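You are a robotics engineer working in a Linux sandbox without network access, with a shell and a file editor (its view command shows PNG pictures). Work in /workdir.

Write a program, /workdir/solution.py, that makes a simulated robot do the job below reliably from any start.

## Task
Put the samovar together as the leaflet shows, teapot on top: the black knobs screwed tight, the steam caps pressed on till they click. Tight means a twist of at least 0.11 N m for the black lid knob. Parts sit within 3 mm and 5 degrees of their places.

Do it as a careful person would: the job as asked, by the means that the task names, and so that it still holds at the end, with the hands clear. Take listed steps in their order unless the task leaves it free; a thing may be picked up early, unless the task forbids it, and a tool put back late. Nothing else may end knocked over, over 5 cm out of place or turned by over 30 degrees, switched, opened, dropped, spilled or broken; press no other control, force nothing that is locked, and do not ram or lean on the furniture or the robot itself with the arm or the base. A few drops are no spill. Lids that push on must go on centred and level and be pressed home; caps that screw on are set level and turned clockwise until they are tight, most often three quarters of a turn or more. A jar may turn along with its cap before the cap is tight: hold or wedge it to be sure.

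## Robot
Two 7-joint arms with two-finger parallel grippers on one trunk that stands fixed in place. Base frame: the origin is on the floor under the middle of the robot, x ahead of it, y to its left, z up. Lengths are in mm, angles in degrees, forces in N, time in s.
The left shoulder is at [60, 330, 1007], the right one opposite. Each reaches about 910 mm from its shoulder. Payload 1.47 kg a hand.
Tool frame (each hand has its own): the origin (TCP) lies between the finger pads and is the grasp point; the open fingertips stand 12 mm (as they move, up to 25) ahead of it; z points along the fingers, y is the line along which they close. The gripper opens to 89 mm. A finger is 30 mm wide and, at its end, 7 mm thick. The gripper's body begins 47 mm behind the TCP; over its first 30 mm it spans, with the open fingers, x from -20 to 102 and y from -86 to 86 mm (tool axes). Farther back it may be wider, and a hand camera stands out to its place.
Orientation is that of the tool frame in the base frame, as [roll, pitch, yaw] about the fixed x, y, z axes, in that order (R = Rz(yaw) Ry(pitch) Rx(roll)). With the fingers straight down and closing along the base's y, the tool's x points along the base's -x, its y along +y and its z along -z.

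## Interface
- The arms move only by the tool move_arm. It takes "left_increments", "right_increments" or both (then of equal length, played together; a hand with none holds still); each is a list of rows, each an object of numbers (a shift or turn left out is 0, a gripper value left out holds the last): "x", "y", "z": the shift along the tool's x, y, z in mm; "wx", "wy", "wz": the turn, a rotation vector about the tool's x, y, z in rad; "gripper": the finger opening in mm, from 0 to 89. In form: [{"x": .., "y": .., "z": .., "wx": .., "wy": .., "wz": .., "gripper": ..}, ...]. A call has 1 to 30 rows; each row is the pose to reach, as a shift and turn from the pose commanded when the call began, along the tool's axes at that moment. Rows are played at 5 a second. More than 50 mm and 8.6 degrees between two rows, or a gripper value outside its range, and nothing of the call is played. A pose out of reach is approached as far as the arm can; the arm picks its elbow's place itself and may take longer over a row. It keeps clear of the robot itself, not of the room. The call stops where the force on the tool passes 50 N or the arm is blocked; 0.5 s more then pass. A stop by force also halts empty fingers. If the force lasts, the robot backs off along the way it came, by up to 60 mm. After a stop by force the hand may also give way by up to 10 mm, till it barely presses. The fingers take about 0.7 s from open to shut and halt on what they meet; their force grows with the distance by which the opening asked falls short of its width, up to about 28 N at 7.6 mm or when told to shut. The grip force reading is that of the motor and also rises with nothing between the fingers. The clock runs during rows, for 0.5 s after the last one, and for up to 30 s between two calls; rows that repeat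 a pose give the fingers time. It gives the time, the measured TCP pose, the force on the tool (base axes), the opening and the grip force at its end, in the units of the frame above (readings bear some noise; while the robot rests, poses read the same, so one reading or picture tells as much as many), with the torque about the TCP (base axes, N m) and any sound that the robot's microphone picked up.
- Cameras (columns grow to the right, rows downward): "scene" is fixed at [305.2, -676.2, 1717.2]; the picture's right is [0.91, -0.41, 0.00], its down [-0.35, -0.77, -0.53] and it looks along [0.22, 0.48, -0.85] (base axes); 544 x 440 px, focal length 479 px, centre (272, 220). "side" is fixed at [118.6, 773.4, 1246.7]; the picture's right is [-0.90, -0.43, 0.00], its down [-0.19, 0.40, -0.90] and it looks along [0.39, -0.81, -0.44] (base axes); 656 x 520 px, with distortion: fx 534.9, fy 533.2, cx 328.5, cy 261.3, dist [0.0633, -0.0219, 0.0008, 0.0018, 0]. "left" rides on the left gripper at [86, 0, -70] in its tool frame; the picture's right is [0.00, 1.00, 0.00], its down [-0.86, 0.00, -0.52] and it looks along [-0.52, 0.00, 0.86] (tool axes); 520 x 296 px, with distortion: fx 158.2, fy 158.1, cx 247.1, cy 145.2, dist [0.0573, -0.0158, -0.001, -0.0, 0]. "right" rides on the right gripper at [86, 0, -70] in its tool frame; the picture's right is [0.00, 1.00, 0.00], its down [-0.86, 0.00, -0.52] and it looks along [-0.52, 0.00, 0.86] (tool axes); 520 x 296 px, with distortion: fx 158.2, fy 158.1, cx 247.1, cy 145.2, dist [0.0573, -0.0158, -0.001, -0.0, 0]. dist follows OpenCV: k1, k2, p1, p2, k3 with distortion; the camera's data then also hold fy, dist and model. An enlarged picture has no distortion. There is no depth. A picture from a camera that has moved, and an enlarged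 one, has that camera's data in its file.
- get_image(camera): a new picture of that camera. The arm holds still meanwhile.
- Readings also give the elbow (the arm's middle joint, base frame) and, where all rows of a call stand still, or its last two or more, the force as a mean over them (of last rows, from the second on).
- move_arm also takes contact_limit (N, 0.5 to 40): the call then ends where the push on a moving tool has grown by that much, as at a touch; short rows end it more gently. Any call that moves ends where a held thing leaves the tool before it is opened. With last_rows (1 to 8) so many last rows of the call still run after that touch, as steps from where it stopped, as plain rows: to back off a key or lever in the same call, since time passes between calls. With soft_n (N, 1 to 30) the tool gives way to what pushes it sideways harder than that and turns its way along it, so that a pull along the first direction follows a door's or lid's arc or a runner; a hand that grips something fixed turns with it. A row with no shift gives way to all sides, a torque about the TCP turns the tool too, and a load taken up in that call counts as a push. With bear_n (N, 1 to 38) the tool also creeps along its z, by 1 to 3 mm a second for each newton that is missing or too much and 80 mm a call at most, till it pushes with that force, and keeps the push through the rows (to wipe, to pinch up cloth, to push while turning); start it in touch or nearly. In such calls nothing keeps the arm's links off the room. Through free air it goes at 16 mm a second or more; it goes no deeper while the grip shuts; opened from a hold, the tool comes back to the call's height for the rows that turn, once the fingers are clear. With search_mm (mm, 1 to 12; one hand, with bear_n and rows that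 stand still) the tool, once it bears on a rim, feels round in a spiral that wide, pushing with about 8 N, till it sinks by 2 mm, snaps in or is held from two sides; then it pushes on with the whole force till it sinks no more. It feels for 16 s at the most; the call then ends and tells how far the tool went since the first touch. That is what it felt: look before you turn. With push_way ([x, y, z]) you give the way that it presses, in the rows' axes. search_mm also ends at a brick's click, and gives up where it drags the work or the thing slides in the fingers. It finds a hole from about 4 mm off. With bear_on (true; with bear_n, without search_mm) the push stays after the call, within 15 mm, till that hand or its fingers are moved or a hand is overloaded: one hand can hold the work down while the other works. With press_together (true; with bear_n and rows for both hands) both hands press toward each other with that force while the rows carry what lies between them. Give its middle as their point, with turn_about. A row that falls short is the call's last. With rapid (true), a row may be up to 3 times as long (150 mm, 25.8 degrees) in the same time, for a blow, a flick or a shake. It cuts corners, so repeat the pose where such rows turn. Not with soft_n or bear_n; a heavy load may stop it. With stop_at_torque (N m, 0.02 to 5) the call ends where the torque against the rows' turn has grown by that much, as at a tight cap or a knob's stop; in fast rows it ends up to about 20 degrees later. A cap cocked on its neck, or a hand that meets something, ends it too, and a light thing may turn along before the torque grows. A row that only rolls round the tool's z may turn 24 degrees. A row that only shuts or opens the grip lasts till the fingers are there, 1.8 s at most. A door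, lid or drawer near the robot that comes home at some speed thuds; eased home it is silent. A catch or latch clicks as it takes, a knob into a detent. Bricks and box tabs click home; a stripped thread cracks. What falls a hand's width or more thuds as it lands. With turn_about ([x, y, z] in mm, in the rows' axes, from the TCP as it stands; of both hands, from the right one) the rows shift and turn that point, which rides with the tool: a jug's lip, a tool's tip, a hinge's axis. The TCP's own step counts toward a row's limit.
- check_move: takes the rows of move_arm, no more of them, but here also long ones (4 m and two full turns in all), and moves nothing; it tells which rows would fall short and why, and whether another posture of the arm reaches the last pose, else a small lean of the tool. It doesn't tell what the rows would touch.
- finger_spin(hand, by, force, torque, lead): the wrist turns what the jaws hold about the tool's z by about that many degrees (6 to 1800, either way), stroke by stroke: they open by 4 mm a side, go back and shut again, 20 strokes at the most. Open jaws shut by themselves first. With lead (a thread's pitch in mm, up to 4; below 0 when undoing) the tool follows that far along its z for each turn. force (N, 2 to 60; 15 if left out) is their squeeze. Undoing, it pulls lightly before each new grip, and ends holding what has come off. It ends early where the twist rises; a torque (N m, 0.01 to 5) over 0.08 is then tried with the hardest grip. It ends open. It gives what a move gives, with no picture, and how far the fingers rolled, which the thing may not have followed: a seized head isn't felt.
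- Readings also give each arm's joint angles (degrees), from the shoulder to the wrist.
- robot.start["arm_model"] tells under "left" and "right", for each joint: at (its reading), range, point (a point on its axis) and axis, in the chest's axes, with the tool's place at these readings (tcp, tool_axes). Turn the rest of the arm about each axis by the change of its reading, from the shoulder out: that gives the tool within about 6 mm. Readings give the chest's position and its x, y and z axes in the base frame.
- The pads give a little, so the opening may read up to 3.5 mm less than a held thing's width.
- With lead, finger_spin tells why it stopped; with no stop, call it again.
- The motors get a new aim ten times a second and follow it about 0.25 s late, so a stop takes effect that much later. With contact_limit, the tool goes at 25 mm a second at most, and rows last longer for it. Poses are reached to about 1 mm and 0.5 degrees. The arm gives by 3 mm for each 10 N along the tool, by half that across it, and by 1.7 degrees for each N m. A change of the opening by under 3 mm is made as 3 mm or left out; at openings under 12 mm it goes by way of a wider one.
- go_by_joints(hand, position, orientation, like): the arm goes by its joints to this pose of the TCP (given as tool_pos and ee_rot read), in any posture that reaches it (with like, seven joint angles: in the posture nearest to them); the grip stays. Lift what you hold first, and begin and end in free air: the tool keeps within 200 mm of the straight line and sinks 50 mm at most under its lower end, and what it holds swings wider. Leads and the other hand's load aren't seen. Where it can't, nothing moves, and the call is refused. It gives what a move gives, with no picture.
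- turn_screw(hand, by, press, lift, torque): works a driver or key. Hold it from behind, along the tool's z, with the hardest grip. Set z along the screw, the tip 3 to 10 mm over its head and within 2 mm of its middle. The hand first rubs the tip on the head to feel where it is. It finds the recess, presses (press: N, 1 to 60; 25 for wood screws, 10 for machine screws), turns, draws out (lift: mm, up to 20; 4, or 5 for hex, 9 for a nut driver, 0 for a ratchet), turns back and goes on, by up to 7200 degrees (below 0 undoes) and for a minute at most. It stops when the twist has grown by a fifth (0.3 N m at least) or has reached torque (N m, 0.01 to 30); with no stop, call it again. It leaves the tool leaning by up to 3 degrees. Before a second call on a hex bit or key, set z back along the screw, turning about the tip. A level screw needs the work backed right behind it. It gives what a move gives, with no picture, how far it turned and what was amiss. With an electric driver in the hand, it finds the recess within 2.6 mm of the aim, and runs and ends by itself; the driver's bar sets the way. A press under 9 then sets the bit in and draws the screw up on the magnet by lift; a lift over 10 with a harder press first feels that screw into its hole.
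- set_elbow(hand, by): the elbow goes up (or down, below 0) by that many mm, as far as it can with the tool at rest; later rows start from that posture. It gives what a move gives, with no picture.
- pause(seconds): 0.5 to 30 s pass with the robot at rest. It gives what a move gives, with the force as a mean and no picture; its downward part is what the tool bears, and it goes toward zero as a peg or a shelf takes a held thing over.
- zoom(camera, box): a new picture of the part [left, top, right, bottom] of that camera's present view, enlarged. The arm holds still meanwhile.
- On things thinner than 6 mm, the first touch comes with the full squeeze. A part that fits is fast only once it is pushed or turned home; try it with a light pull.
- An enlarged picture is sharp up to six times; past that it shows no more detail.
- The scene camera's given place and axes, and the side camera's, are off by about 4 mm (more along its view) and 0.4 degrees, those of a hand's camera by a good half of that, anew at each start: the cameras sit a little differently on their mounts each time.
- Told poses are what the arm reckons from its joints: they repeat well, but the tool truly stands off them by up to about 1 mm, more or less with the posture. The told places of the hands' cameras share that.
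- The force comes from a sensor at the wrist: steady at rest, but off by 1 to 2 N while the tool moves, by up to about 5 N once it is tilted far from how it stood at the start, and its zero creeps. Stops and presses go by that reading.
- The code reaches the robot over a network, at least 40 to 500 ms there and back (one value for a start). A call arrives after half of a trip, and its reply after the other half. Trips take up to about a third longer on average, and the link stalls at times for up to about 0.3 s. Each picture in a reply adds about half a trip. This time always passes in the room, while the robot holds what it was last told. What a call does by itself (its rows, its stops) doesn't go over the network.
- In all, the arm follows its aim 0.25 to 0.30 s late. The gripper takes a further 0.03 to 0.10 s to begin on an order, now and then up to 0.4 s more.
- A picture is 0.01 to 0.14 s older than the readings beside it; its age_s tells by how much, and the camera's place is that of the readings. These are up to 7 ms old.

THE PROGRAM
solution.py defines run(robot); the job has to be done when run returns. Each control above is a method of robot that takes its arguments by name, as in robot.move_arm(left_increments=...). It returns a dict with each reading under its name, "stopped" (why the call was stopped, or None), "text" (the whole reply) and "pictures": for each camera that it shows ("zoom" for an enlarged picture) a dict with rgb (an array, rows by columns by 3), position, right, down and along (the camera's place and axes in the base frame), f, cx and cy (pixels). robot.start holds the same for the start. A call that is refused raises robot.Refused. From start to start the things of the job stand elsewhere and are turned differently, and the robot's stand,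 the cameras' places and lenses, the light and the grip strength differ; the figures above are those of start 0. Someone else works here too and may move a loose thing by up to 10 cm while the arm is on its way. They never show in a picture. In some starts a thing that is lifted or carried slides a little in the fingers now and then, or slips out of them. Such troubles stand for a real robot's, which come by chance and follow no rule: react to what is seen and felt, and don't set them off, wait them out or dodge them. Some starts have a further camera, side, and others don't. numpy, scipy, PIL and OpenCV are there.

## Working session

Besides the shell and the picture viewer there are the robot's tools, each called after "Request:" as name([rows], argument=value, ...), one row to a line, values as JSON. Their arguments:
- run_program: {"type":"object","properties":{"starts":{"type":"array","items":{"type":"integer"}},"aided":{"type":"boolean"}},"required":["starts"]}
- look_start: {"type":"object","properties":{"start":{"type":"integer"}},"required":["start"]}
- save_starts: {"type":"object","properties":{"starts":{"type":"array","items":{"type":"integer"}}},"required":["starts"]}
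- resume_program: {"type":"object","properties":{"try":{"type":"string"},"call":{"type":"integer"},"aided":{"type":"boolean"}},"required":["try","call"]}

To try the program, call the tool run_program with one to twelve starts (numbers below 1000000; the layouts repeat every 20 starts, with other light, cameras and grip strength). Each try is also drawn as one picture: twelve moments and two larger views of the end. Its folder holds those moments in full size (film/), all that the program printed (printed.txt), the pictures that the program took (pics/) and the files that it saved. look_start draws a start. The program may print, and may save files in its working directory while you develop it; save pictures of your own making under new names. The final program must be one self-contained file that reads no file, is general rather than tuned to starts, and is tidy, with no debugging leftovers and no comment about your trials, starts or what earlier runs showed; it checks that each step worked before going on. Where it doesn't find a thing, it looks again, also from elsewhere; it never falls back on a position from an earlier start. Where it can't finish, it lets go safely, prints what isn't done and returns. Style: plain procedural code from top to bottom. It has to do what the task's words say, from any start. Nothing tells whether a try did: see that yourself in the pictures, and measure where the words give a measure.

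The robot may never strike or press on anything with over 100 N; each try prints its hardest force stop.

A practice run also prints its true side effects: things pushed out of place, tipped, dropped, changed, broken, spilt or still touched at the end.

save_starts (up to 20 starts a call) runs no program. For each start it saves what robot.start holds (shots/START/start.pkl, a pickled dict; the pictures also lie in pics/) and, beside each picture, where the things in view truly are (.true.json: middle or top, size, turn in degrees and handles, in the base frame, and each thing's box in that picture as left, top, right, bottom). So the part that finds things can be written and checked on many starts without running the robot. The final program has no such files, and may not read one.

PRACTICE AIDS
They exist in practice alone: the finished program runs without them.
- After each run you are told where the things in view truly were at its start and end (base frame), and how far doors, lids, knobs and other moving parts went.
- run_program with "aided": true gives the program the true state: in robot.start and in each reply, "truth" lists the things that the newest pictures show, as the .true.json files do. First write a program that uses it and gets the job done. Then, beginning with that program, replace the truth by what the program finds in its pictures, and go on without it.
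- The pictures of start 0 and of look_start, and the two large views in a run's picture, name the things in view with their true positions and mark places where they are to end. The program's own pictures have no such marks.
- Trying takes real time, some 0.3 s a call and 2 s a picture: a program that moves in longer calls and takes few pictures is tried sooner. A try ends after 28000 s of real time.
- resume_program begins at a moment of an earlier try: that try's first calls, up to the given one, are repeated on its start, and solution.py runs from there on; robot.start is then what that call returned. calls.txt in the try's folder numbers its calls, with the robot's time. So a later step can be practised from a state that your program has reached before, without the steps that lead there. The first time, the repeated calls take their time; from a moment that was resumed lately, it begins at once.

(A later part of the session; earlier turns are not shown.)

```bash
cd /workdir && cat dev/y_job.py dev/f_look.py
```

```text
# ---------------------------------------------------------------- the job

def step(name, host, seat, entry, guides, mouth, span, side=None, way=UP, peek=0, near=4, beyond=6, play=0,
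         fasten=None):
    """A step of the leaflet: a part goes on its host. Places and directions are in the host's frame.

    seat, entry, way: where it ends, how far it slides to get there, and the way back out
    guides, mouth, span: the parts that lead it in, and where and how widely to look at those
    side, peek: the side for the camera, and how far to move on to see past the part
    near, beyond, play: how near to its seat it has to get, how far past that to aim, how far it may be set aside
    fasten: what makes it fast there
    """
    return SimpleNamespace(**locals())


ON_LID, CHIMNEY = ("lid", "knob", "cap"), ("tube", "basket")
LEAFLET = [
    step("plug", "boiler", TAP_AT @ shift(z=75.6) @ turn(z=90), 24, ("boiler",), (-108, 0, 95), 30, side=180),
    step("pan", "boiler", shift(0, -34.4, 13.2) @ turn(z=-90), 84, ("boiler",), (0, -53, 22), 40, way=(0, -1, 0),
         near=8, beyond=1, fasten=fasten_pan),
    step("tube", "boiler", shift(z=70), 105, ("boiler",), (0, 0, 140), 50),
    step("basket", "tube", shift(z=45), 100, ("tube",), (0, 0, 145), 30),
    step("lid", "boiler", shift(z=168), 59, CHIMNEY, (0, 0, 227), 28, peek=75, near=3),
    *[step("knob", "lid", stud @ shift(z=11.3), 10, ON_LID, (0, 0, 15), 66, bearing(stud[:2, 3]), near=6.2,
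           fasten=fasten_knob) for stud in STUDS],
    *[step("cap", "lid", vent @ shift(z=11.3), 8, ON_LID, (0, 0, 15), 66, bearing(vent[:2, 3]), near=6.2,
           fasten=fasten_cap) for vent in VENTS],
    step("crown", "lid", shift(z=30), 29, CHIMNEY, (0, 0, 55), 28, peek=35),
    step("teapot", "crown", shift(z=36) @ turn(z=90), 14, ("crown",), (0, 0, 45), 45, play=0.8),
    step("strainer", "teapot", shift(z=29), 34, ("teapot",), (0, 0, 55), 42, play=0.9),
    step("teapot lid", "strainer", shift(z=37), 7, ("teapot", "strainer"), (0, 0, 35), 42, near=3.5,
         play=0.5),
]
# The order in which things are looked for: those that are easy to tell apart come first.
THINGS = ("leaflet", "boiler", "lid", "teapot", "tube", "crown", "pan", "basket", "strainer", "teapot lid", "ring",
          "plug", "knob", "knob", "cap", "cap")
MISHAPS = 6


def loose(name):
    """A part of that name that is still to be fitted; upright ones first."""
    parts = [thing for thing in accounted() if thing.name == name and not thing.fitted]
    if not parts:
        raise Trouble("it is not to be found")
    return min(parts, key=lambda thing: lean(thing.pose) > 10)


def goal_of(task):
    """A step in the base frame."""
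    host = fitted(task.host).pose
    goal = SimpleNamespace(step=task, **vars(task))
    goal.pose, goal.mouth, goal.way = host @ task.seat, place(host, task.mouth), host[:3, :3] @ task.way
    if task.name == "lid":
        goal.pose[:2, 3] = goal.mouth[:2] = fitted("tube").pose[:2, 3]
    if task.name == "teapot":
        goal.pose[:3, :3] = (cell.boiler.pose @ task.seat)[:3, :3]
    if task.side is not None:
        goal.side = task.side + bearing(host[:3, 0])
    return goal


def relay(move):
    """Take a part from one place on the table to another."""
    arm, thing = move.arm, move.thing
    take(move)
    lift(arm, thing, thing.pose @ move.grip.away)
    set_down(arm, move.end)
    if lean(move.start) > 10:
        examine(thing, True)


def mount_part(move):
    """Put a part in its seat, fasten it and check it. One that is there already is turned, fastened or seated anew."""
    arm, thing, goal = move.arm, move.thing, move.goal
    take(move)
    offset = thing.pose[:3, 3] - move.end[:3, 3]
    if not thing.seated and length(offset) < 4:
        if SYMMETRY[thing.name] == ROUND and not goal.fasten:
            move.end = min(alike(thing.name, move.end), key=lambda pose: length(difference(thing.pose, pose)[3:]))
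        play(arm, [move.end @ inverse(arm.hold)] * 2, contact_limit=8)
    elif not (thing.seated and goal.fasten):
        to_go = goal.entry + 15 - offset @ goal.way
        engaged = length(np.cross(offset, goal.way)) < 8 and to_go > 15
        lift(arm, thing, drawn_out(goal, arm.aim, to_go) if engaged else thing.pose @ move.grip.away)
        seat = slide_home(arm, goal, move.end)
        move.end = raised(seat, move.end[2, 3] - seat[2, 3])
    thing.pose, thing.seated, arm.load, arm.way_out = move.end, True, None, [backed(arm.aim, 40)]
    if goal.fasten:
        goal.fasten(arm, thing, goal)
    let_go(arm)
    inspect(arm, thing)
    thing.fitted = True


def lower(arm):
    """Lower what the fingers have caught until it touches something, and let it go there."""
    play(arm, [raised(arm.pose, cell.table - arm.pose[2, 3])], 8, contact_limit=3)
    fingers(arm, arm.opening + 8)
    arm.way_out = None
    play(arm, [backed(arm.aim, 60)], contact_limit=12)


def free_hand(move):
    """Back the working hand out of where it is, put back what it still holds, and park it."""
    arm = cell.working
    if arm is None:
        return
    order("pause", seconds=1)
    if arm.load and (arm.knocked or not max(arm.shut - 5, 3) < arm.opening < arm.shut + 5):
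        if arm.opening > 3:
            lower(arm)
        arm.load.missing, arm.load, cell.fell = True, None, True
    if arm.way_out:
        if not arm.load and 3 < arm.opening < arm.grip.slack - 2:
            fingers(arm, arm.grip.slack)
        if play(arm, arm.way_out, contact_limit=12)["stopped"] and arm.load:
            arm.load.seated = True
            let_go(arm)
    if arm.load:
        set_down(arm, way_down(arm) if aloft(arm.load.name, move.start) else move.start)
    park(arm)


def recover(move, goal):
    """After a mishap see where everything is now. A lifted part that is nowhere to be seen may be in its seat."""
    free_hand(move)
    if not (move and move.thing.seated):
        search(goal=goal)
    if move and move.thing.missing and move.thing.lifted and move.goal.host:
        move.thing.missing, move.thing.seated = False, True


def do_step(task):
    """Bring a part to its place, through whatever goes wrong on the way. Tells whether it got there."""
    move, mishaps, upset = None, 0, False
    for _ in range(3 * MISHAPS):
        try:
            if upset:
                recover(move, goal_of(task))
                upset = False
            if not (move and move.thing.seated):
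                move = next_move(loose(task.name), goal_of(task))
            if move.goal.host:
                mount_part(move)
                return True
            relay(move)
        except Trouble as trouble:
            print(f"Trouble with the {PARTS[task.name].title}: {trouble}")
            mishaps, upset = mishaps + 1, True
            if mishaps > MISHAPS:
                break
    give_up(move)
    return False


def check_plug():
    """What falls may hit the tap plug. If that has been turned out of true, it no longer counts as fitted."""
    arm, plug, cell.fell = cell.working, cell.plug, False
    cloud = place(plug.pose, CLOUDS["plug"])
    if overlook(arm, cloud.mean(0), 200, 0):
        poses = [plug.pose @ turn(z=angle) for angle in range(0, 180, 15)]
        pose, share = best_fit(look_at(arm, cloud), SHAPES["plug"], poses, (2, 2, 1.5, 1, 1, 6), screens(arm, plug), 5)
        if share > 0.5 and abs(wrap(difference(goal_of(LEAFLET[0]).pose, pose)[5], 180)) > 5:
            plug.pose, plug.fitted, plug.seated = pose, False, False


def give_up(move):
    """Put down what is held, if need be right where it is."""
    arm = cell.working
    if not succeeds(lambda: free_hand(move), 1) and arm.load:
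        succeeds(lambda: lower(arm), 1)
        arm.load = None


def set_up(robot):
    start = robot.start
    cell.robot, cell.working, cell.table, cell.heard, cell.fell = robot, None, TABLE_HEIGHT, "", False
    cell.things = [SimpleNamespace(name=name, pose=None, missing=True, lifted=False, seated=False,
                                   fitted=name == "boiler") for name in THINGS]
    cell.leaflet, cell.boiler, cell.plug = (cell.things[THINGS.index(name)] for name in ("leaflet", "boiler", "plug"))
    cell.arms = {hand: SimpleNamespace(hand=hand, side=side, load=None, way_out=None, shunned=[])
                 for hand, side in (("left", 1), ("right", -1))}
    note(start)
    for hand, arm in cell.arms.items():
        arm.shoulder = np.array(start["chest position"]) + start["arm_model"][hand]["point"][0]
        arm.aim, arm.lens = arm.pose, start["pictures"][hand]
        arm.mount = inverse(arm.pose) @ camera_pose(arm.lens)


def succeeds(action, times):
    """Try something up to so many times. Tells whether it worked."""
    for _ in range(times):
        try:
            action()
            return True
        except Trouble as trouble:
            print(f"Trouble: {trouble}")
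    return False


def assemble(robot):
    set_up(robot)
    left = list(LEAFLET)
    if succeeds(get_bearings, 3):
        while left and do_step(left[0]):
            left.pop(0)
            if cell.fell and succeeds(check_plug, 1) and not cell.plug.fitted:
                left.insert(0, LEAFLET[0])
    succeeds(lambda: cell.working and park(cell.working), 2)
    if left:
        print("Not done: " + ", ".join(PARTS[task.name].title for task in left))
    else:
        print("Done: the samovar is put together.")


# ---------------------------------------------------------------- looking

SPINS = (0, 45, -45)
# Each view of the boiler: the turn from the arm's heading, the slant, the distance and the tool's tilt.
BOILER_VIEWS = ((-145, 50, 230, -30), (-100, 5, 200, 30), (-50, 35, 230, -20), (0, 0, 200, 35), (45, 10, 290, 0),
                (95, 45, 230, -25), (140, 0, 200, 25))


def camera_pose(picture):
    pose = shift(*picture["position"])
    pose[:3, :3] = np.column_stack([picture["right"], picture["down"], picture["along"]])
    pose[:3, :3] = Rotation.from_matrix(pose[:3, :3]).as_matrix()
    return pose


def hand_solids(arm):
    return [block("grey", box[0:2], box[2:4], box[4:6], arm.pose) for box in hand_boxes(arm.opening)[:9]]


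def zoomed(arm, box):
    picture = cell.robot.zoom(camera=arm.hand, box=[int(round(edge)) for edge in box])["pictures"]["zoom"]
    return dict(picture, arm=arm, tool=arm.pose, camera=arm.pose @ arm.mount, hand=hand_solids(arm))


def look_at(arm, points, margin=12.0):
    """An enlarged picture from a hand's camera that takes in the points."""
    whole = dict(arm.lens, camera=arm.pose @ arm.mount)
    pixels, depth = project(whole, points)
    size = np.array(whole["rgb"].shape[1::-1], float)
    border = margin * whole["f"] / max(np.median(depth), 50)
    low, high = (pixels.min(0) - border).clip(0, size), (pixels.max(0) + border).clip(0, size)
    half = size / 2 * np.clip(((high - low) / size).max(), 1 / 6, 0.9)
    middle = ((low + high) / 2).clip(half, size - half)
    return zoomed(arm, (*(middle - half), *(middle + half)))


def screens(arm, *without):
    """What may stand between a hand's camera and the things that it looks at."""
    result = hand_solids(arm)
    for thing in others(*without):
        if not thing.missing:
            result += posed(SHAPES[thing.name], arm.pose @ arm.hold if thing is arm.load else thing.pose)
    return result


def viewpoint(point, azimuth, slant, distance, tilt=0.0):
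    """The tool pose whose camera sees a point from an azimuth, slanted off the vertical."""
    eye = shift(*point) @ turn(z=azimuth) @ turn(y=slant) @ shift(z=distance)
    return shift(*eye[:3, 3]) @ downward(azimuth, tilt) @ shift(-86, 0, 70)


def cheapest(options, further, patience=5):
    """Of (cost, item) pairs the best one, once further(item) -> (cost, result) is added."""
    best = np.inf, None
    for cost, item in sorted(options, key=lambda option: option[0]):
        if cost >= best[0] or patience == 0:
            break
        more, result = further(item)
        patience -= more < np.inf
        if cost + more < best[0]:
            best = cost + more, result
    return best


def overlook(arm, point, height, spin, slant=0):
    """Bring a hand's camera to look down on a point, about as asked. Tells whether there was room for that."""
    azimuth, balls, options = bearing(point - arm.shoulder) + spin, scenery(), []
    for rise, angle in product((0, 50, 100), range(-40, 36, 5)):
        pose = viewpoint(point, azimuth, angle, (height + rise) / np.cos(np.radians(angle)), 15 - angle)
        options.append((strain(arm, pose) + abs(abs(angle) - slant) / 6 + rise / 10, pose))
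    pose = cheapest(options, lambda pose: (0 if free_gap(arm, pose, WIDEST, balls) > 20 else np.inf, pose))[1]
    if pose is not None:
        travel(arm, pose, WIDEST)
    return pose is not None


def survey(spin):
    """Pictures of the whole table from above; each hand takes its own half."""
    views = []
    for arm in sorted(cell.arms.values(), key=lambda arm: arm is not cell.working):
        for back, out in ((445, 150), (145, 150), (220, 450), (445, 450)):
            point = np.array([cell.top[1, 0] - back, cell.top[:, 1].mean() + arm.side * out, cell.table])
            if overlook(arm, point, 430, spin, 15 if spin else 0):
                views.append(zoomed(arm, (arm.lens["cx"] - 147, 0, arm.lens["cx"] + 147, 167)))
    return views


def accounted(*without):
    return [thing for thing in others(*without) if not thing.missing]


def under_boiler(name, pose):
    return length((place(pose, CLOUDS[name].mean(0)) - cell.boiler.pose[:3, 3])[:2]) < 68


def look_for(thing, views, fallen=False):
    """Find a thing in the views and note its pose; what is fitted to the boiler has gone along with that."""
    riders = [other for other in others() if thing is cell.boiler and other.fitted and other is not thing]
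    hints = [] if thing.missing else [thing.pose]
    pose = find(thing.name, views, accounted(thing, *riders), fallen and thing.name in PARTS, hints)
    thing.missing = pose is None or thing.name in PARTS and under_boiler(thing.name, pose)
    if not thing.missing:
        for rider in riders:
            rider.pose = pose @ inverse(thing.pose) @ rider.pose
        thing.pose = pose


def examine(thing, fallen):
    """Look at a part closely from two sides, to settle how it lies."""
    cloud = place(thing.pose, CLOUDS[thing.name])
    arm = cell.arms["left" if cloud[:, 1].mean() > 0 else "right"]
    views = [look_at(arm, cloud, 35) for spin in (-45, 45) if overlook(arm, cloud.mean(0), 200, spin, 30)]
    if views:
        look_for(thing, views, fallen)


def take_stock(views, fallen):
    """See whether the things on the table are where they were, and find those that are not."""
    for thing in accounted():
        if thing is cell.boiler or not (thing.fitted or thing.seated):
            known = accounted(thing)
            thing.missing = not judge(scenes_of(views, known), thing.name, thing.pose, 3, known)[1]
    sought = [thing for thing in cell.things if thing.missing]
    for thing in sought:
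        look_for(thing, views, fallen)
    for thing in sought:
        if not thing.missing and thing.name in PARTS and (fallen or thing.name in ("lid", "teapot")):
            examine(thing, fallen)


def look_aloft(thing, goal):
    """Look for a part on and in the samovar, from three sides; keep clear of where it may stick up."""
    middle = np.r_[cell.boiler.pose[:2, 3], max(goal.mouth[2], cell.table + 150)]
    arm, rim = cell.arms["left" if middle[1] > 0 else "right"], np.vstack([middle + ring(85, 0, 20), goal.mouth])
    last, thing.pose = thing.pose, drawn_out(goal, goal.pose, goal.entry)
    views = [look_at(arm, rim, 20) for spin in (0, -60, 60) if overlook(arm, middle, 190, spin, 25)]
    pose = find_aloft(thing.name, views, goal, accounted(thing)) if len(views) > 1 else None
    thing.pose, thing.missing = last if pose is None else pose, pose is None


def lost():
    return [thing for thing in cell.things if thing.missing and thing.name in PARTS]


def search(spins=SPINS, goal=None):
    """Look over the table, if need be from other sides too, until every part is accounted for. One that has been
    lifted may have come down near its goal on the samovar, so look there as well."""
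    views = []
    for spin in spins:
        views += survey(spin)
        take_stock(views, True)
        for thing in lost():
            if goal and thing.lifted:
                look_aloft(thing, goal)
        if not lost():
            return


def calibrate(arm):
    """Look at the boiler from all sides to learn how the hand's camera sits, and where the boiler is."""
    boiler, views, balls = cell.boiler, [], scenery()
    middle = place(boiler.pose, [0, 0, 165])
    heading = bearing(middle - arm.shoulder)
    for offset in (0, 15):
        for spin, slant, distance, tilt in BOILER_VIEWS:
            poses = [viewpoint(middle, heading + spin + offset, slant - lack, distance, tilt * scale + lack)
                     for scale in (1, 0.6, 0.2) for lack in (0, 12, -12, 24, -24, 36)]
            poses = [pose for pose in poses if strain(arm, pose) < 30 and free_gap(arm, pose, WIDEST, balls) > 20]
            if poses:
                travel(arm, poses[0], WIDEST)
                views.append(look_at(arm, place(boiler.pose, CLOUDS["boiler"][CLOUDS["boiler"][:, 2] > 60]), 5))
        correction, pose, share = fit_mount(views, boiler.pose)
        if len(views) > 4 and share > 0.66:
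            break
    if share < 0.45:
        raise Trouble(f"the {arm.hand} camera did not get a good look at the boiler")
    arm.mount, boiler.pose, cell.table = arm.mount @ correction, pose, pose[2, 3]


def get_bearings():
    """Find the table, the leaflet and the boiler, set the cameras right by the boiler, then find the parts."""
    views = [dict(arm.lens, arm=arm, camera=camera_pose(arm.lens)) for arm in cell.arms.values()]
    for view in views:
        view["arm"].tint = table_tint([view])
    measure_table(views)
    park(cell.arms["right"])
    views = []
    for spin in SPINS:
        views += survey(spin)
        for arm in cell.arms.values():
            arm.tint = table_tint([view for view in views if view["arm"] is arm])
        measure_table(views)
        for thing in cell.leaflet, cell.boiler:
            look_for(thing, views)
        if len(accounted()) == 2:
            break
    if cell.boiler.missing:
        raise Trouble("the boiler is not to be found")
    for arm in sorted(cell.arms.values(), key=lambda arm: arm is not cell.working):
        calibrate(arm)
    cell.leaflet.missing = True
    take_stock([dict(view, camera=view["tool"] @ view["arm"].mount) for view in views], False)
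    if any(thing.missing for thing in cell.things):
        search(SPINS[1:])
```

Request:
run_program(starts=[139,141,146,147,148,149,150,151,152,153,154,155])

```text
start 139: the program ran to its end; ended at 1262 s after 722 calls; force stops 0; side effects: none; picture: runs/041_start139/film.png
truly, at the start (base frame, mm): ash pan middle [582.0, -141.0, 749.0], turned -79.0 degrees; samovar tap plug middle [359.0, -55.0, 769.0], turned -135.0 degrees; copper fire tube middle [346.0, 128.0, 812.0], turned 48.0 degrees; charcoal basket middle [725.0, 299.0, 796.0], turned -158.0 degrees; brass samovar lid middle [421.0, 282.0, 755.0], turned -82.0 degrees; brass teapot crown middle [525.0, 483.0, 765.0], turned 86.0 degrees; green teapot middle [481.0, -281.0, 771.0], turned 9.0 degrees; tea strainer middle [549.0, -416.0, 762.0], turned 119.0 degrees; green teapot lid middle [467.0, -128.0, 755.0], turned 98.0 degrees; black lid knob middle [355.0, -162.0, 753.0], turned -91.0 degrees; black lid knob middle [536.0, 241.0, 753.0], turned -80.0 degrees; copper steam cap middle [342.0, 3.0, 748.0], turned 54.0 degrees; copper steam cap middle [537.0, 307.0, 748.0], turned 134.0 degrees; brass samovar boiler middle [508.0, 40.0, 827.0], turned -90.0 degrees; samovar leaflet middle [744.0, -290.0, 873.0], turned -90.0 degrees
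truly, at the end (base frame, mm): ash pan middle [547.0, 9.0, 762.0], turned -89.0 degrees; samovar tap plug middle [438.0, 42.0, 845.0], turned 91.0 degrees; copper fire tube middle [545.0, 44.0, 882.0], turned 44.0 degrees; charcoal basket middle [546.0, 43.0, 911.0], turned -158.0 degrees; brass samovar lid middle [546.0, 43.0, 923.0], turned 92.0 degrees; brass teapot crown middle [545.0, 43.0, 963.0], turned -40.0 degrees; green teapot middle [545.0, 44.0, 1005.0], turned -89.0 degrees; tea strainer middle [546.0, 43.0, 1025.0], turned 168.0 degrees; green teapot lid middle [546.0, 43.0, 1055.0], turned 174.0 degrees; black lid knob middle [544.0, 91.0, 933.0], turned 105.0 degrees; black lid knob middle [547.0, -5.0, 933.0], turned -166.0 degrees; copper steam cap middle [594.0, 45.0, 927.0], turned -5.0 degrees; copper steam cap middle [498.0, 42.0, 927.0], turned -25.0 degrees; foil-wrapped kebab middle [335.0, -850.0, 755.0], turned -6.0 degrees
Trouble with the tap plug: it is not where it was
Trouble with the ash pan: it does not slide home
Done: the samovar is put together.

start 141: the program ran to its end; ended at 1152 s after 557 calls; force stops 0; side effects: none; picture: runs/041_start141/film.png
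truly, at the start (base frame, mm): ash pan middle [585.0, -435.0, 749.0], turned 107.0 degrees; samovar tap plug middle [666.0, -87.0, 769.0], turned 86.0 degrees; copper fire tube middle [708.0, 126.0, 812.0], turned -171.0 degrees; charcoal basket middle [453.0, 340.0, 796.0], turned 76.0 degrees; brass samovar lid middle [467.0, 156.0, 755.0], turned 74.0 degrees; brass teapot crown middle [648.0, 386.0, 765.0], turned -127.0 degrees; green teapot middle [466.0, -313.0, 771.0], turned -102.0 degrees; tea strainer middle [361.0, -502.0, 762.0], turned 40.0 degrees; green teapot lid middle [327.0, -327.0, 755.0], turned -152.0 degrees; black lid knob middle [397.0, -201.0, 753.0], turned 180.0 degrees; black lid knob middle [368.0, 24.0, 753.0], turned -179.0 degrees; copper steam cap middle [343.0, 209.0, 748.0], turned -80.0 degrees; copper steam cap middle [380.0, 291.0, 748.0], turned 68.0 degrees; brass samovar boiler middle [508.0, -60.0, 827.0], turned -90.0 degrees
truly, at the end (base frame, mm): ash pan middle [545.0, -95.0, 762.0], turned -90.0 degrees; samovar tap plug middle [437.0, -60.0, 845.0], turned -90.0 degrees; copper fire tube middle [545.0, -59.0, 882.0], turned 112.0 degrees; charcoal basket middle [546.0, -60.0, 911.0], turned 29.0 degrees; brass samovar lid middle [546.0, -59.0, 923.0], turned 91.0 degrees; brass teapot crown middle [546.0, -60.0, 963.0], turned -180.0 degrees; green teapot middle [546.0, -60.0, 1005.0], turned -89.0 degrees; tea strainer middle [546.0, -60.0, 1025.0], turned -31.0 degrees; green teapot lid middle [546.0, -60.0, 1055.0], turned 0.0 degrees; black lid knob middle [545.0, -11.0, 933.0], turned -71.0 degrees; black lid knob middle [547.0, -107.0, 933.0], turned 96.0 degrees; copper steam cap middle [498.0, -60.0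, 927.0], turned 128.0 degrees; copper steam cap middle [594.0, -59.0, 927.0], turned -161.0 degrees
Trouble with the ash pan: it is not where it was
Trouble with the teapot lid: stopped in row 5 (right hand): the held thing left the tool
Done: the samovar is put together.

start 146: the program ran to its end; ended at 994 s after 544 calls; force stops 0; side effects: none; picture: runs/041_start146/film.png
truly, at the start (base frame, mm): ash pan middle [580.0, -233.0, 749.0], turned -89.0 degrees; samovar tap plug middle [508.0, -128.0, 769.0], turned 96.0 degrees; copper fire tube middle [653.0, 217.0, 812.0], turned 113.0 degrees; charcoal basket middle [467.0, 344.0, 796.0], turned 100.0 degrees; brass samovar lid middle [490.0, 224.0, 755.0], turned 1.0 degrees; brass teapot crown middle [591.0, 374.0, 765.0], turned -38.0 degrees; green teapot middle [448.0, -283.0, 771.0], turned 120.0 degrees; tea strainer middle [519.0, -426.0, 762.0], turned 135.0 degrees; green teapot lid middle [347.0, 123.0, 755.0], turned -109.0 degrees; black lid knob middle [378.0, 505.0, 753.0], turned 90.0 degrees; black lid knob middle [471.0, 419.0, 753.0], turned 72.0 degrees; copper steam cap middle [430.0, 455.0, 748.0], turned -94.0 degrees; copper steam cap middle [564.0, 506.0, 748.0], turned -102.0 degrees; brass samovar boiler middle [508.0, 40.0, 827.0], turned -90.0 degrees
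truly, at the end (base frame, mm): ash pan middle [546.0, 6.0, 762.0], turned -90.0 degrees; samovar tap plug middle [437.0, 40.0, 845.0], turned -91.0 degrees; copper fire tube middle [545.0, 41.0, 882.0], turned 109.0 degrees; charcoal basket middle [546.0, 41.0, 911.0], turned 93.0 degrees; brass samovar lid middle [545.0, 41.0, 923.0], turned 90.0 degrees; brass teapot crown middle [545.0, 41.0, 963.0], turned 180.0 degrees; green teapot middle [545.0, 41.0, 1005.0], turned -90.0 degrees; tea strainer middle [545.0, 41.0, 1025.0], turned -179.0 degrees; green teapot lid middle [545.0, 41.0, 1055.0], turned 146.0 degrees; black lid knob middle [545.0, 89.0, 933.0], turned -176.0 degrees; black lid knob middle [545.0, -7.0, 933.0], turned -8.0 degrees; copper steam cap middle [497.0, 41.0, 927.0], turned 94.0 degrees; copper steam cap middle [593.0, 41.0, 927.0], turned -101.0 degrees; foil-wrapped kebab middle [335.0, -850.0, 755.0], turned -6.0 degrees
Done: the samovar is put together.

start 147: the program ran to its end; ended at 769 s after 384 calls; force stops 0; side effects: none; picture: runs/041_start147/film.png
truly, at the start (base frame, mm): ash pan middle [421.0, -353.0, 749.0], turned 92.0 degrees; samovar tap plug middle [345.0, -197.0, 769.0], turned 115.0 degrees; copper fire tube middle [629.0, 64.0, 812.0], turned -144.0 degrees; charcoal basket middle [522.0, 168.0, 796.0], turned 101.0 degrees; brass samovar lid middle [276.0, 212.0, 755.0], turned 158.0 degrees; brass teapot crown middle [396.0, 379.0, 765.0], turned -37.0 degrees; green teapot middle [303.0, -376.0, 771.0], turned 94.0 degrees; tea strainer middle [239.0, -235.0, 762.0], turned 58.0 degrees; green teapot lid middle [476.0, -174.0, 755.0], turned 87.0 degrees; black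 lid knob middle [401.0, 149.0, 753.0], turned 145.0 degrees; black lid knob middle [219.0, -43.0, 753.0], turned 101.0 degrees; copper steam cap middle [212.0, 357.0, 748.0], turned -174.0 degrees; copper steam cap middle [306.0, 325.0, 748.0], turned 111.0 degrees; brass samovar boiler middle [408.0, -10.0, 827.0], turned -90.0 degrees; samovar leaflet middle [639.0, -339.0, 873.0], turned -91.0 degrees
truly, at the end (base frame, mm): ash pan middle [445.0, -45.0, 762.0], turned -90.0 degrees; samovar tap plug middle [337.0, -10.0, 845.0], turned -90.0 degrees; copper fire tube middle [633.0, 63.0, 812.0], turned -143.0 degrees; charcoal basket middle [522.0, 168.0, 796.0], turned 101.0 degrees; brass samovar lid middle [276.0, 212.0, 755.0], turned 158.0 degrees; brass teapot crown middle [396.0, 379.0, 765.0], turned -37.0 degrees; green teapot middle [303.0, -376.0, 771.0], turned 94.0 degrees; tea strainer middle [239.0, -235.0, 762.0], turned 58.0 degrees; green teapot lid middle [357.0, -213.0, 755.0], turned -152.0 degrees; black lid knob middle [401.0, 149.0, 753.0], turned 145.0 degrees; black lid knob middle [219.0, -43.0, 753.0], turned 101.0 degrees; copper steam cap middle [212.0, 357.0, 748.0], turned -174.0 degrees; copper steam cap middle [306.0, 325.0, 748.0], turned 111.0 degrees; foil-wrapped kebab middle [235.0, -900.0, 755.0], turned -6.0 degrees
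Trouble with the fire tube: the left hand fell short
Trouble with the fire tube: the left hand fell short
Trouble with the fire tube: the left hand fell short
Trouble with the fire tube: the left hand fell short
Trouble with the fire tube: the left hand fell short
Trouble with the fire tube: the left hand fell short
Trouble with the fire tube: the left hand fell short
Not done: fire tube, charcoal basket, samovar lid, lid knob, lid knob, steam cap, steam cap, teapot crown, tea

start 148: the program ran to its end; ended at 1176 s after 647 calls; force stops 0; side effects: none; picture: runs/041_start148/film.png
truly, at the start (base frame, mm): ash pan middle [571.0, -236.0, 749.0], turned -87.0 degrees; samovar tap plug middle [307.0, -52.0, 769.0], turned 48.0 degrees; copper fire tube middle [528.0, 425.0, 812.0], turned -60.0 degrees; charcoal basket middle [766.0, 243.0, 796.0], turned -88.0 degrees; brass samovar lid middle [466.0, 198.0, 755.0], turned 153.0 degrees; brass teapot crown middle [412.0, 416.0, 765.0], turned -125.0 degrees; green teapot middle [409.0, -371.0, 771.0], turned 8.0 degrees; tea strainer middle [561.0, -369.0, 762.0], turned -24.0 degrees; green teapot lid middle [417.0, -177.0, 755.0], turned -80.0 degrees; black lid knob middle [427.0, -286.0, 753.0], turned -85.0 degrees; black lid knob middle [621.0, 251.0, 753.0], turned 123.0 degrees; copper steam cap middle [348.0, 312.0, 748.0], turned 26.0 degrees; copper steam cap middle [302.0, 337.0, 748.0], turned -34.0 degrees; brass samovar boiler middle [508.0, -10.0, 827.0], turned -90.0 degrees
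truly, at the end (base frame, mm): ash pan middle [545.0, -45.0, 762.0], turned -90.0 degrees; samovar tap plug middle [437.0, -10.0, 845.0], turned -92.0 degrees; copper fire tube middle [546.0, -10.0, 883.0], turned -128.0 degrees; charcoal basket middle [545.0, -10.0, 911.0], turned -80.0 degrees; brass samovar lid middle [546.0, -10.0, 923.0], turned 91.0 degrees; brass teapot crown middle [546.0, -10.0, 963.0], turned 124.0 degrees; green teapot middle [547.0, -9.0, 1005.0], turned -90.0 degrees; tea strainer middle [547.0, -10.0, 1025.0], turned -27.0 degrees; green teapot lid middle [546.0, -10.0, 1055.0], turned -69.0 degrees; black lid knob middle [546.0, 38.0, 933.0], turned -82.0 degrees; black lid knob middle [547.0, -58.0, 933.0], turned 38.0 degrees; copper steam cap middle [594.0, -9.0, 927.0], turned -93.0 degrees; copper steam cap middle [498.0, -10.0, 927.0], turned 150.0 degrees; foil-wrapped kebab middle [335.0, -900.0, 755.0], turned -6.0 degrees
Trouble with the ash pan: stopped in row 4 (right hand): the held thing left the tool
Trouble with the teapot lid: stopped in row 9 (right hand): the held thing left the tool
Done: the samovar is put together.

start 149: the program ran to its end; ended at 1038 s after 523 calls; force stops 0; side effects: none; picture: runs/041_start149/film.png
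truly, at the start (base frame, mm): ash pan middle [376.0, -136.0, 749.0], turned 105.0 degrees; samovar tap plug middle [642.0, -379.0, 769.0], turned 168.0 degrees; copper fire tube middle [694.0, 168.0, 812.0], turned -66.0 degrees; charcoal basket middle [793.0, -11.0, 796.0], turned -149.0 degrees; brass samovar lid middle [454.0, 118.0, 755.0], turned -93.0 degrees; brass teapot crown middle [530.0, 358.0, 765.0], turned 175.0 degrees; green teapot middle [518.0, -351.0, 771.0], turned -134.0 degrees; tea strainer middle [607.0, -591.0, 762.0], turned 13.0 degrees; green teapot lid middle [383.0, -360.0, 755.0], turned -71.0 degrees; black lid knob middle [419.0, 271.0, 753.0], turned 169.0 degrees; black lid knob middle [756.0, -90.0, 753.0], turned -148.0 degrees; copper steam cap middle [552.0, 184.0, 748.0], turned 120.0 degrees; copper steam cap middle [652.0, 268.0, 748.0], turned -153.0 degrees; brass samovar boiler middle [558.0, -110.0, 827.0], turned -90.0 degrees
truly, at the end (base frame, mm): ash pan middle [595.0, -144.0, 762.0], turned -90.0 degrees; samovar tap plug middle [487.0, -110.0, 845.0], turned -90.0 degrees; copper fire tube middle [596.0, -110.0, 883.0], turned -103.0 degrees; charcoal basket middle [596.0, -110.0, 911.0], turned 140.0 degrees; brass samovar lid middle [596.0, -110.0, 923.0], turned -89.0 degrees; brass teapot crown middle [596.0, -110.0, 963.0], turned 60.0 degrees; green teapot middle [596.0, -109.0, 1005.0], turned -90.0 degrees; tea strainer middle [596.0, -110.0, 1025.0], turned 30.0 degrees; green teapot lid middle [596.0, -110.0, 1055.0], turned -173.0 degrees; black lid knob middle [597.0, -158.0, 933.0], turned 155.0 degrees; black lid knob middle [595.0, -62.0, 933.0], turned 71.0 degrees; copper steam cap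 middle [644.0, -109.0, 927.0], turned 77.0 degrees; copper steam cap middle [548.0, -111.0, 927.0], turned 28.0 degrees
Trouble with the tea strainer: stopped in row 4 (right hand): the held thing left the tool
Done: the samovar is put together.

start 150: the program ran to its end; ended at 998 s after 541 calls; force stops 0; side effects: none; picture: runs/041_start150/film.png
truly, at the start (base frame, mm): ash pan middle [498.0, -351.0, 749.0], turned -76.0 degrees; samovar tap plug middle [258.0, -134.0, 769.0], turned -92.0 degrees; copper fire tube middle [313.0, 287.0, 812.0], turned -29.0 degrees; charcoal basket middle [295.0, 147.0, 796.0], turned -86.0 degrees; brass samovar lid middle [420.0, 120.0, 755.0], turned -90.0 degrees; brass teapot crown middle [555.0, 344.0, 765.0], turned -156.0 degrees; green teapot middle [332.0, -417.0, 771.0], turned 27.0 degrees; tea strainer middle [508.0, -505.0, 762.0], turned 32.0 degrees; green teapot lid middle [423.0, -214.0, 755.0], turned 66.0 degrees; black lid knob middle [454.0, 220.0, 753.0], turned -111.0 degrees; black lid knob middle [576.0, 194.0, 753.0], turned 98.0 degrees; copper steam cap middle [323.0, 207.0, 748.0], turned -80.0 degrees; copper steam cap middle [317.0, 23.0, 748.0], turned 126.0 degrees; brass samovar boiler middle [458.0, -60.0, 827.0], turned -90.0 degrees; samovar leaflet middle [692.0, -277.0, 873.0], turned -91.0 degrees
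truly, at the end (base frame, mm): ash pan middle [495.0, -95.0, 762.0], turned -90.0 degrees; samovar tap plug middle [387.0, -60.0, 845.0], turned 89.0 degrees; copper fire tube middle [495.0, -60.0, 882.0], turned -144.0 degrees; charcoal basket middle [495.0, -60.0, 911.0], turned 34.0 degrees; brass samovar lid middle [495.0, -60.0, 923.0], turned 91.0 degrees; brass teapot crown middle [494.0, -60.0, 963.0], turned 122.0 degrees; green teapot middle [495.0, -60.0, 1005.0], turned -89.0 degrees; tea strainer middle [495.0, -59.0, 1025.0], turned 124.0 degrees; green teapot lid middle [496.0, -60.0, 1055.0], turned 157.0 degrees; black lid knob middle [496.0, -108.0, 933.0], turned 117.0 degrees; black lid knob middle [494.0, -12.0, 933.0], turned -171.0 degrees; copper steam cap middle [447.0, -61.0, 927.0], turned 127.0 degrees; copper steam cap middle [543.0, -59.0, 927.0], turned 110.0 degrees
Trouble with the tap plug: the left hand fell short
Done: the samovar is put together.

start 151: the program ran to its end; ended at 1039 s after 557 calls; force stops 0; side effects: none; picture: runs/041_start151/film.png
truly, at the start (base frame, mm): ash pan middle [383.0, -258.0, 749.0], turned -124.0 degrees; samovar tap plug middle [254.0, -2.0, 769.0], turned 126.0 degrees; copper fire tube middle [422.0, 276.0, 812.0], turned -88.0 degrees; charcoal basket middle [212.0, 149.0, 796.0], turned -51.0 degrees; brass samovar lid middle [300.0, 410.0, 755.0], turned 115.0 degrees; brass teapot crown middle [623.0, 84.0, 765.0], turned -53.0 degrees; green teapot middle [355.0, -444.0, 771.0], turned -75.0 degrees; tea strainer middle [477.0, -526.0, 762.0], turned 0.0 degrees; green teapot lid middle [611.0, -104.0, 755.0], turned 141.0 degrees; black lid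 knob middle [322.0, 226.0, 753.0], turned -153.0 degrees; black lid knob middle [391.0, 199.0, 753.0], turned -54.0 degrees; copper steam cap middle [214.0, -152.0, 748.0], turned -51.0 degrees; copper steam cap middle [530.0, 131.0, 748.0], turned 77.0 degrees; brass samovar boiler middle [408.0, -60.0, 827.0], turned -90.0 degrees
truly, at the end (base frame, mm): ash pan middle [445.0, -94.0, 762.0], turned -90.0 degrees; samovar tap plug middle [337.0, -60.0, 845.0], turned 89.0 degrees; copper fire tube middle [445.0, -60.0, 882.0], turned -87.0 degrees; charcoal basket middle [444.0, -60.0, 911.0], turned 59.0 degrees; brass samovar lid middle [445.0, -60.0, 923.0], turned 92.0 degrees; brass teapot crown middle [445.0, -60.0, 963.0], turned -44.0 degrees; green teapot middle [445.0, -59.0, 1005.0], turned -90.0 degrees; tea strainer middle [445.0, -60.0, 1025.0], turned 83.0 degrees; green teapot lid middle [445.0, -60.0, 1055.0], turned -164.0 degrees; black lid knob middle [447.0, -108.0, 933.0], turned -91.0 degrees; black lid knob middle [444.0, -12.0, 933.0], turned 62.0 degrees; copper steam cap middle [493.0, -59.0, 927.0], turned 32.0 degrees; copper steam cap middle [397.0, -62.0, 927.0], turned -98.0 degrees
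Trouble with the teapot lid: stopped in row 4 (right hand): the held thing left the tool
Done: the samovar is put together.

start 152: the program ran to its end; ended at 1151 s after 586 calls; force stops 0; side effects: none; picture: runs/041_start152/film.png
truly, at the start (base frame, mm): ash pan middle [429.0, -241.0, 749.0], turned -93.0 degrees; samovar tap plug middle [499.0, -239.0, 769.0], turned 57.0 degrees; copper fire tube middle [294.0, 354.0, 812.0], turned 78.0 degrees; charcoal basket middle [282.0, 435.0, 796.0], turned -122.0 degrees; brass samovar lid middle [421.0, 244.0, 755.0], turned -88.0 degrees; brass teapot crown middle [625.0, 110.0, 765.0], turned -113.0 degrees; green teapot middle [319.0, -288.0, 771.0], turned -94.0 degrees; tea strainer middle [474.0, -452.0, 762.0], turned 90.0 degrees; green teapot lid middle [242.0, -12.0, 755.0], turned -124.0 degrees; black lid knob middle [499.0, 123.0, 753.0], turned -13.0 degrees; black lid knob middle [282.0, 291.0, 753.0], turned -100.0 degrees; copper steam cap middle [280.0, 148.0, 748.0], turned 70.0 degrees; copper steam cap middle [335.0, 127.0, 748.0], turned -12.0 degrees; brass samovar boiler middle [408.0, -10.0, 827.0], turned -90.0 degrees; samovar leaflet middle [638.0, -339.0, 873.0], turned -88.0 degrees
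truly, at the end (base frame, mm): ash pan middle [445.0, -45.0, 762.0], turned -90.0 degrees; samovar tap plug middle [337.0, -10.0, 845.0], turned -90.0 degrees; copper fire tube middle [445.0, -10.0, 882.0], turned 74.0 degrees; charcoal basket middle [445.0, -10.0, 911.0], turned -88.0 degrees; brass samovar lid middle [446.0, -11.0, 923.0], turned -89.0 degrees; brass teapot crown middle [446.0, -10.0, 963.0], turned -112.0 degrees; green teapot middle [446.0, -10.0, 1005.0], turned -89.0 degrees; tea strainer middle [446.0, -11.0, 1025.0], turned 177.0 degrees; green teapot lid middle [446.0, -10.0, 1055.0], turned -82.0 degrees; black lid knob middle [445.0, 37.0, 933.0], turned 57.0 degrees; black lid knob middle [446.0, -59.0, 933.0], turned -175.0 degrees; copper steam cap middle [494.0, -10.0, 927.0], turned 135.0 degrees; copper steam cap middle [398.0, -11.0, 927.0], turned 158.0 degrees; foil-wrapped kebab middle [235.0, -900.0, 755.0], turned -6.0 degrees
Done: the samovar is put together.

start 153: the program ran to its end; ended at 905 s after 507 calls; force stops 0; side effects: none; picture: runs/041_start153/film.png
truly, at the start (base frame, mm): ash pan middle [583.0, -144.0, 749.0], turned 86.0 degrees; samovar tap plug middle [394.0, 167.0, 769.0], turned 162.0 degrees; copper fire tube middle [788.0, 40.0, 812.0], turned 157.0 degrees; charcoal basket middle [730.0, 116.0, 796.0], turned -15.0 degrees; brass samovar lid middle [457.0, 335.0, 755.0], turned -79.0 degrees; brass teapot crown middle [787.0, 333.0, 765.0], turned -112.0 degrees; green teapot middle [449.0, -248.0, 771.0], turned 167.0 degrees; tea strainer middle [559.0, -368.0, 762.0], turned 34.0 degrees; green teapot lid middle [375.0, 1.0, 755.0], turned 162.0 degrees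; black lid knob middle [442.0, -160.0, 753.0], turned -9.0 degrees; black lid knob middle [364.0, -118.0, 753.0], turned 132.0 degrees; copper steam cap middle [453.0, 199.0, 748.0], turned -113.0 degrees; copper steam cap middle [710.0, 167.0, 748.0], turned 80.0 degrees; brass samovar boiler middle [558.0, 40.0, 827.0], turned -90.0 degrees; samovar leaflet middle [781.0, -288.0, 873.0], turned -89.0 degrees
truly, at the end (base frame, mm): ash pan middle [595.0, 6.0, 762.0], turned -90.0 degrees; samovar tap plug middle [487.0, 40.0, 845.0], turned 89.0 degrees; copper fire tube middle [595.0, 40.0, 882.0], turned 179.0 degrees; charcoal basket middle [595.0, 40.0, 911.0], turned -60.0 degrees; brass samovar lid middle [595.0, 40.0, 923.0], turned -89.0 degrees; brass teapot crown middle [595.0, 40.0, 963.0], turned 163.0 degrees; green teapot middle [594.0, 41.0, 1005.0], turned -89.0 degrees; tea strainer middle [594.0, 41.0, 1025.0], turned 65.0 degrees; green teapot lid middle [594.0, 40.0, 1055.0], turned 110.0 degrees; black lid knob middle [594.0, 88.0, 933.0], turned 39.0 degrees; black lid knob middle [595.0, -8.0, 933.0], turned -159.0 degrees; copper steam cap middle [643.0, 40.0, 927.0], turned -161.0 degrees; copper steam cap middle [547.0, 39.0, 927.0], turned 160.0 degrees; foil-wrapped kebab middle [385.0, -850.0, 755.0], turned -6.0 degrees
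Done: the samovar is put together.

start 154: the program ran to its end; ended at 506 s after 215 calls; force stops 0; side effects: none; picture: runs/041_start154/film.png
truly, at the start (base frame, mm): ash pan middle [559.0, -353.0, 749.0], turned -172.0 degrees; samovar tap plug middle [398.0, -85.0, 769.0], turned 47.0 degrees; copper fire tube middle [724.0, -56.0, 812.0], turned 125.0 degrees; charcoal basket middle [555.0, 406.0, 796.0], turned -87.0 degrees; brass samovar lid middle [499.0, 160.0, 755.0], turned -178.0 degrees; brass teapot crown middle [651.0, 147.0, 765.0], turned 66.0 degrees; green teapot middle [414.0, -384.0, 771.0], turned -84.0 degrees; tea strainer middle [516.0, -445.0, 762.0], turned -91.0 degrees; green teapot lid middle [626.0, -256.0, 755.0], turned -93.0 degrees; black lid knob middle [383.0, 173.0, 753.0], turned -155.0 degrees; black lid knob middle [354.0, 318.0, 753.0], turned -108.0 degrees; copper steam cap middle [619.0, 350.0, 748.0], turned 94.0 degrees; copper steam cap middle [423.0, 349.0, 748.0], turned -124.0 degrees; brass samovar boiler middle [558.0, -60.0, 827.0], turned -90.0 degrees
truly, at the end (base frame, mm): ash pan middle [559.0, -353.0, 749.0], turned -172.0 degrees; samovar tap plug middle [704.0, -62.0, 769.0], turned -79.0 degrees; copper fire tube middle [524.0, -255.0, 812.0], turned 170.0 degrees; charcoal basket middle [555.0, 406.0, 796.0], turned -87.0 degrees; brass samovar lid middle [499.0, 160.0, 755.0], turned -178.0 degrees; brass teapot crown middle [651.0, 147.0, 765.0], turned 66.0 degrees; green teapot middle [414.0, -384.0, 771.0], turned -84.0 degrees; tea strainer middle [516.0, -445.0, 762.0], turned -91.0 degrees; green teapot lid middle [626.0, -256.0, 755.0], turned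 -93.0 degrees; black lid knob middle [383.0, 173.0, 753.0], turned -155.0 degrees; black lid knob middle [354.0, 318.0, 753.0], turned -108.0 degrees; copper steam cap middle [619.0, 350.0, 748.0], turned 94.0 degrees; copper steam cap middle [423.0, 349.0, 748.0], turned -124.0 degrees
Trouble with the tap plug: it is not to be seen in its seat
Trouble with the tap plug: it is not where it was
Trouble with the tap plug: no hand can take it as it lies and bring it to its place
Trouble with the tap plug: no hand can take it as it lies and bring it to its place
Trouble with the tap plug: no hand can take it as it lies and bring it to its place
Trouble with the tap plug: no hand can take it as it lies and bring it to its place
Trouble with the tap plug: no hand can take it as it lies and bring it to its place
Not done: tap plug, ash pan, fire tube, charcoal basket, samovar lid, lid knob, lid knob, steam cap, steam cap

start 155: the program ran to its end; ended at 1516 s after 711 calls; force stops 0; side effects: none; picture: runs/041_start155/film.png
truly, at the start (base frame, mm): ash pan middle [498.0, -316.0, 749.0], turned -109.0 degrees; samovar tap plug middle [269.0, -116.0, 769.0], turned 3.0 degrees; copper fire tube middle [356.0, 289.0, 812.0], turned 133.0 degrees; charcoal basket middle [298.0, 82.0, 796.0], turned 98.0 degrees; brass samovar lid middle [635.0, 142.0, 755.0], turned 155.0 degrees; brass teapot crown middle [550.0, 303.0, 765.0], turned -23.0 degrees; green teapot middle [340.0, -312.0, 771.0], turned -160.0 degrees; tea strainer middle [509.0, -479.0, 762.0], turned -30.0 degrees; green teapot lid middle [412.0, -540.0, 755.0], turned 60.0 degrees; black lid knob middle [296.0, 354.0, 753.0], turned 78.0 degrees; black lid knob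 middle [424.0, 260.0, 753.0], turned -135.0 degrees; copper steam cap middle [393.0, 86.0, 748.0], turned 117.0 degrees; copper steam cap middle [427.0, 387.0, 748.0], turned -54.0 degrees; brass samovar boiler middle [458.0, -60.0, 827.0], turned -90.0 degrees; samovar leaflet middle [694.0, -390.0, 873.0], turned -90.0 degrees
truly, at the end (base frame, mm): ash pan middle [495.0, -95.0, 762.0], turned -90.0 degrees; samovar tap plug middle [387.0, -60.0, 845.0], turned -92.0 degrees; copper fire tube middle [495.0, -60.0, 882.0], turned -103.0 degrees; charcoal basket middle [495.0, -60.0, 911.0], turned 102.0 degrees; brass samovar lid middle [496.0, -60.0, 923.0], turned 91.0 degrees; brass teapot crown middle [496.0, -60.0, 963.0], turned -27.0 degrees; green teapot middle [496.0, -60.0, 1005.0], turned -89.0 degrees; tea strainer middle [496.0, -60.0, 1025.0], turned 46.0 degrees; green teapot lid middle [496.0, -60.0, 1055.0], turned 143.0 degrees; black lid knob middle [496.0, -108.0, 933.0], turned 40.0 degrees; black lid knob middle [495.0, -12.0, 933.0], turned -48.0 degrees; copper steam cap middle [448.0, -60.0, 927.0], turned -42.0 degrees; copper steam cap middle [544.0, -59.0, 927.0], turned -154.0 degrees
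Trouble with the steam cap: stopped in row 4 (right hand): the held thing left the tool
Trouble with the teapot: stopped in row 4 (right hand): the held thing left the tool
Trouble with the tea strainer: stopped in row 9 (right hand): the held thing left the tool
Done: the samovar is put together.
```

```bash
cd /workdir && cat show.sh; W=190 ./show.sh 041_start147 | cut -c1-190 | sed -n 1,400p | grep -n -i -E "trouble|short|move |plan" | head -60
```

```text
#!/bin/bash
# show.sh run [from-pattern [to-pattern]]
f=$(ls -d /workdir/runs/$1*)/log.txt
sed -n "/${2:-.}/,/${3:-NEVERMATCH}/p" $f | grep -v "move_arm.* {} p" | cut -c1-${W:-200}
65:Trouble with the fire tube: the left hand fell short
76:Trouble with the fire tube: the left hand fell short
87:Trouble with the fire tube: the left hand fell short
98:Trouble with the fire tube: the left hand fell short
109:Trouble with the fire tube: the left hand fell short
121:Trouble with the fire tube: the left hand fell short
132:Trouble with the fire tube: the left hand fell short
```

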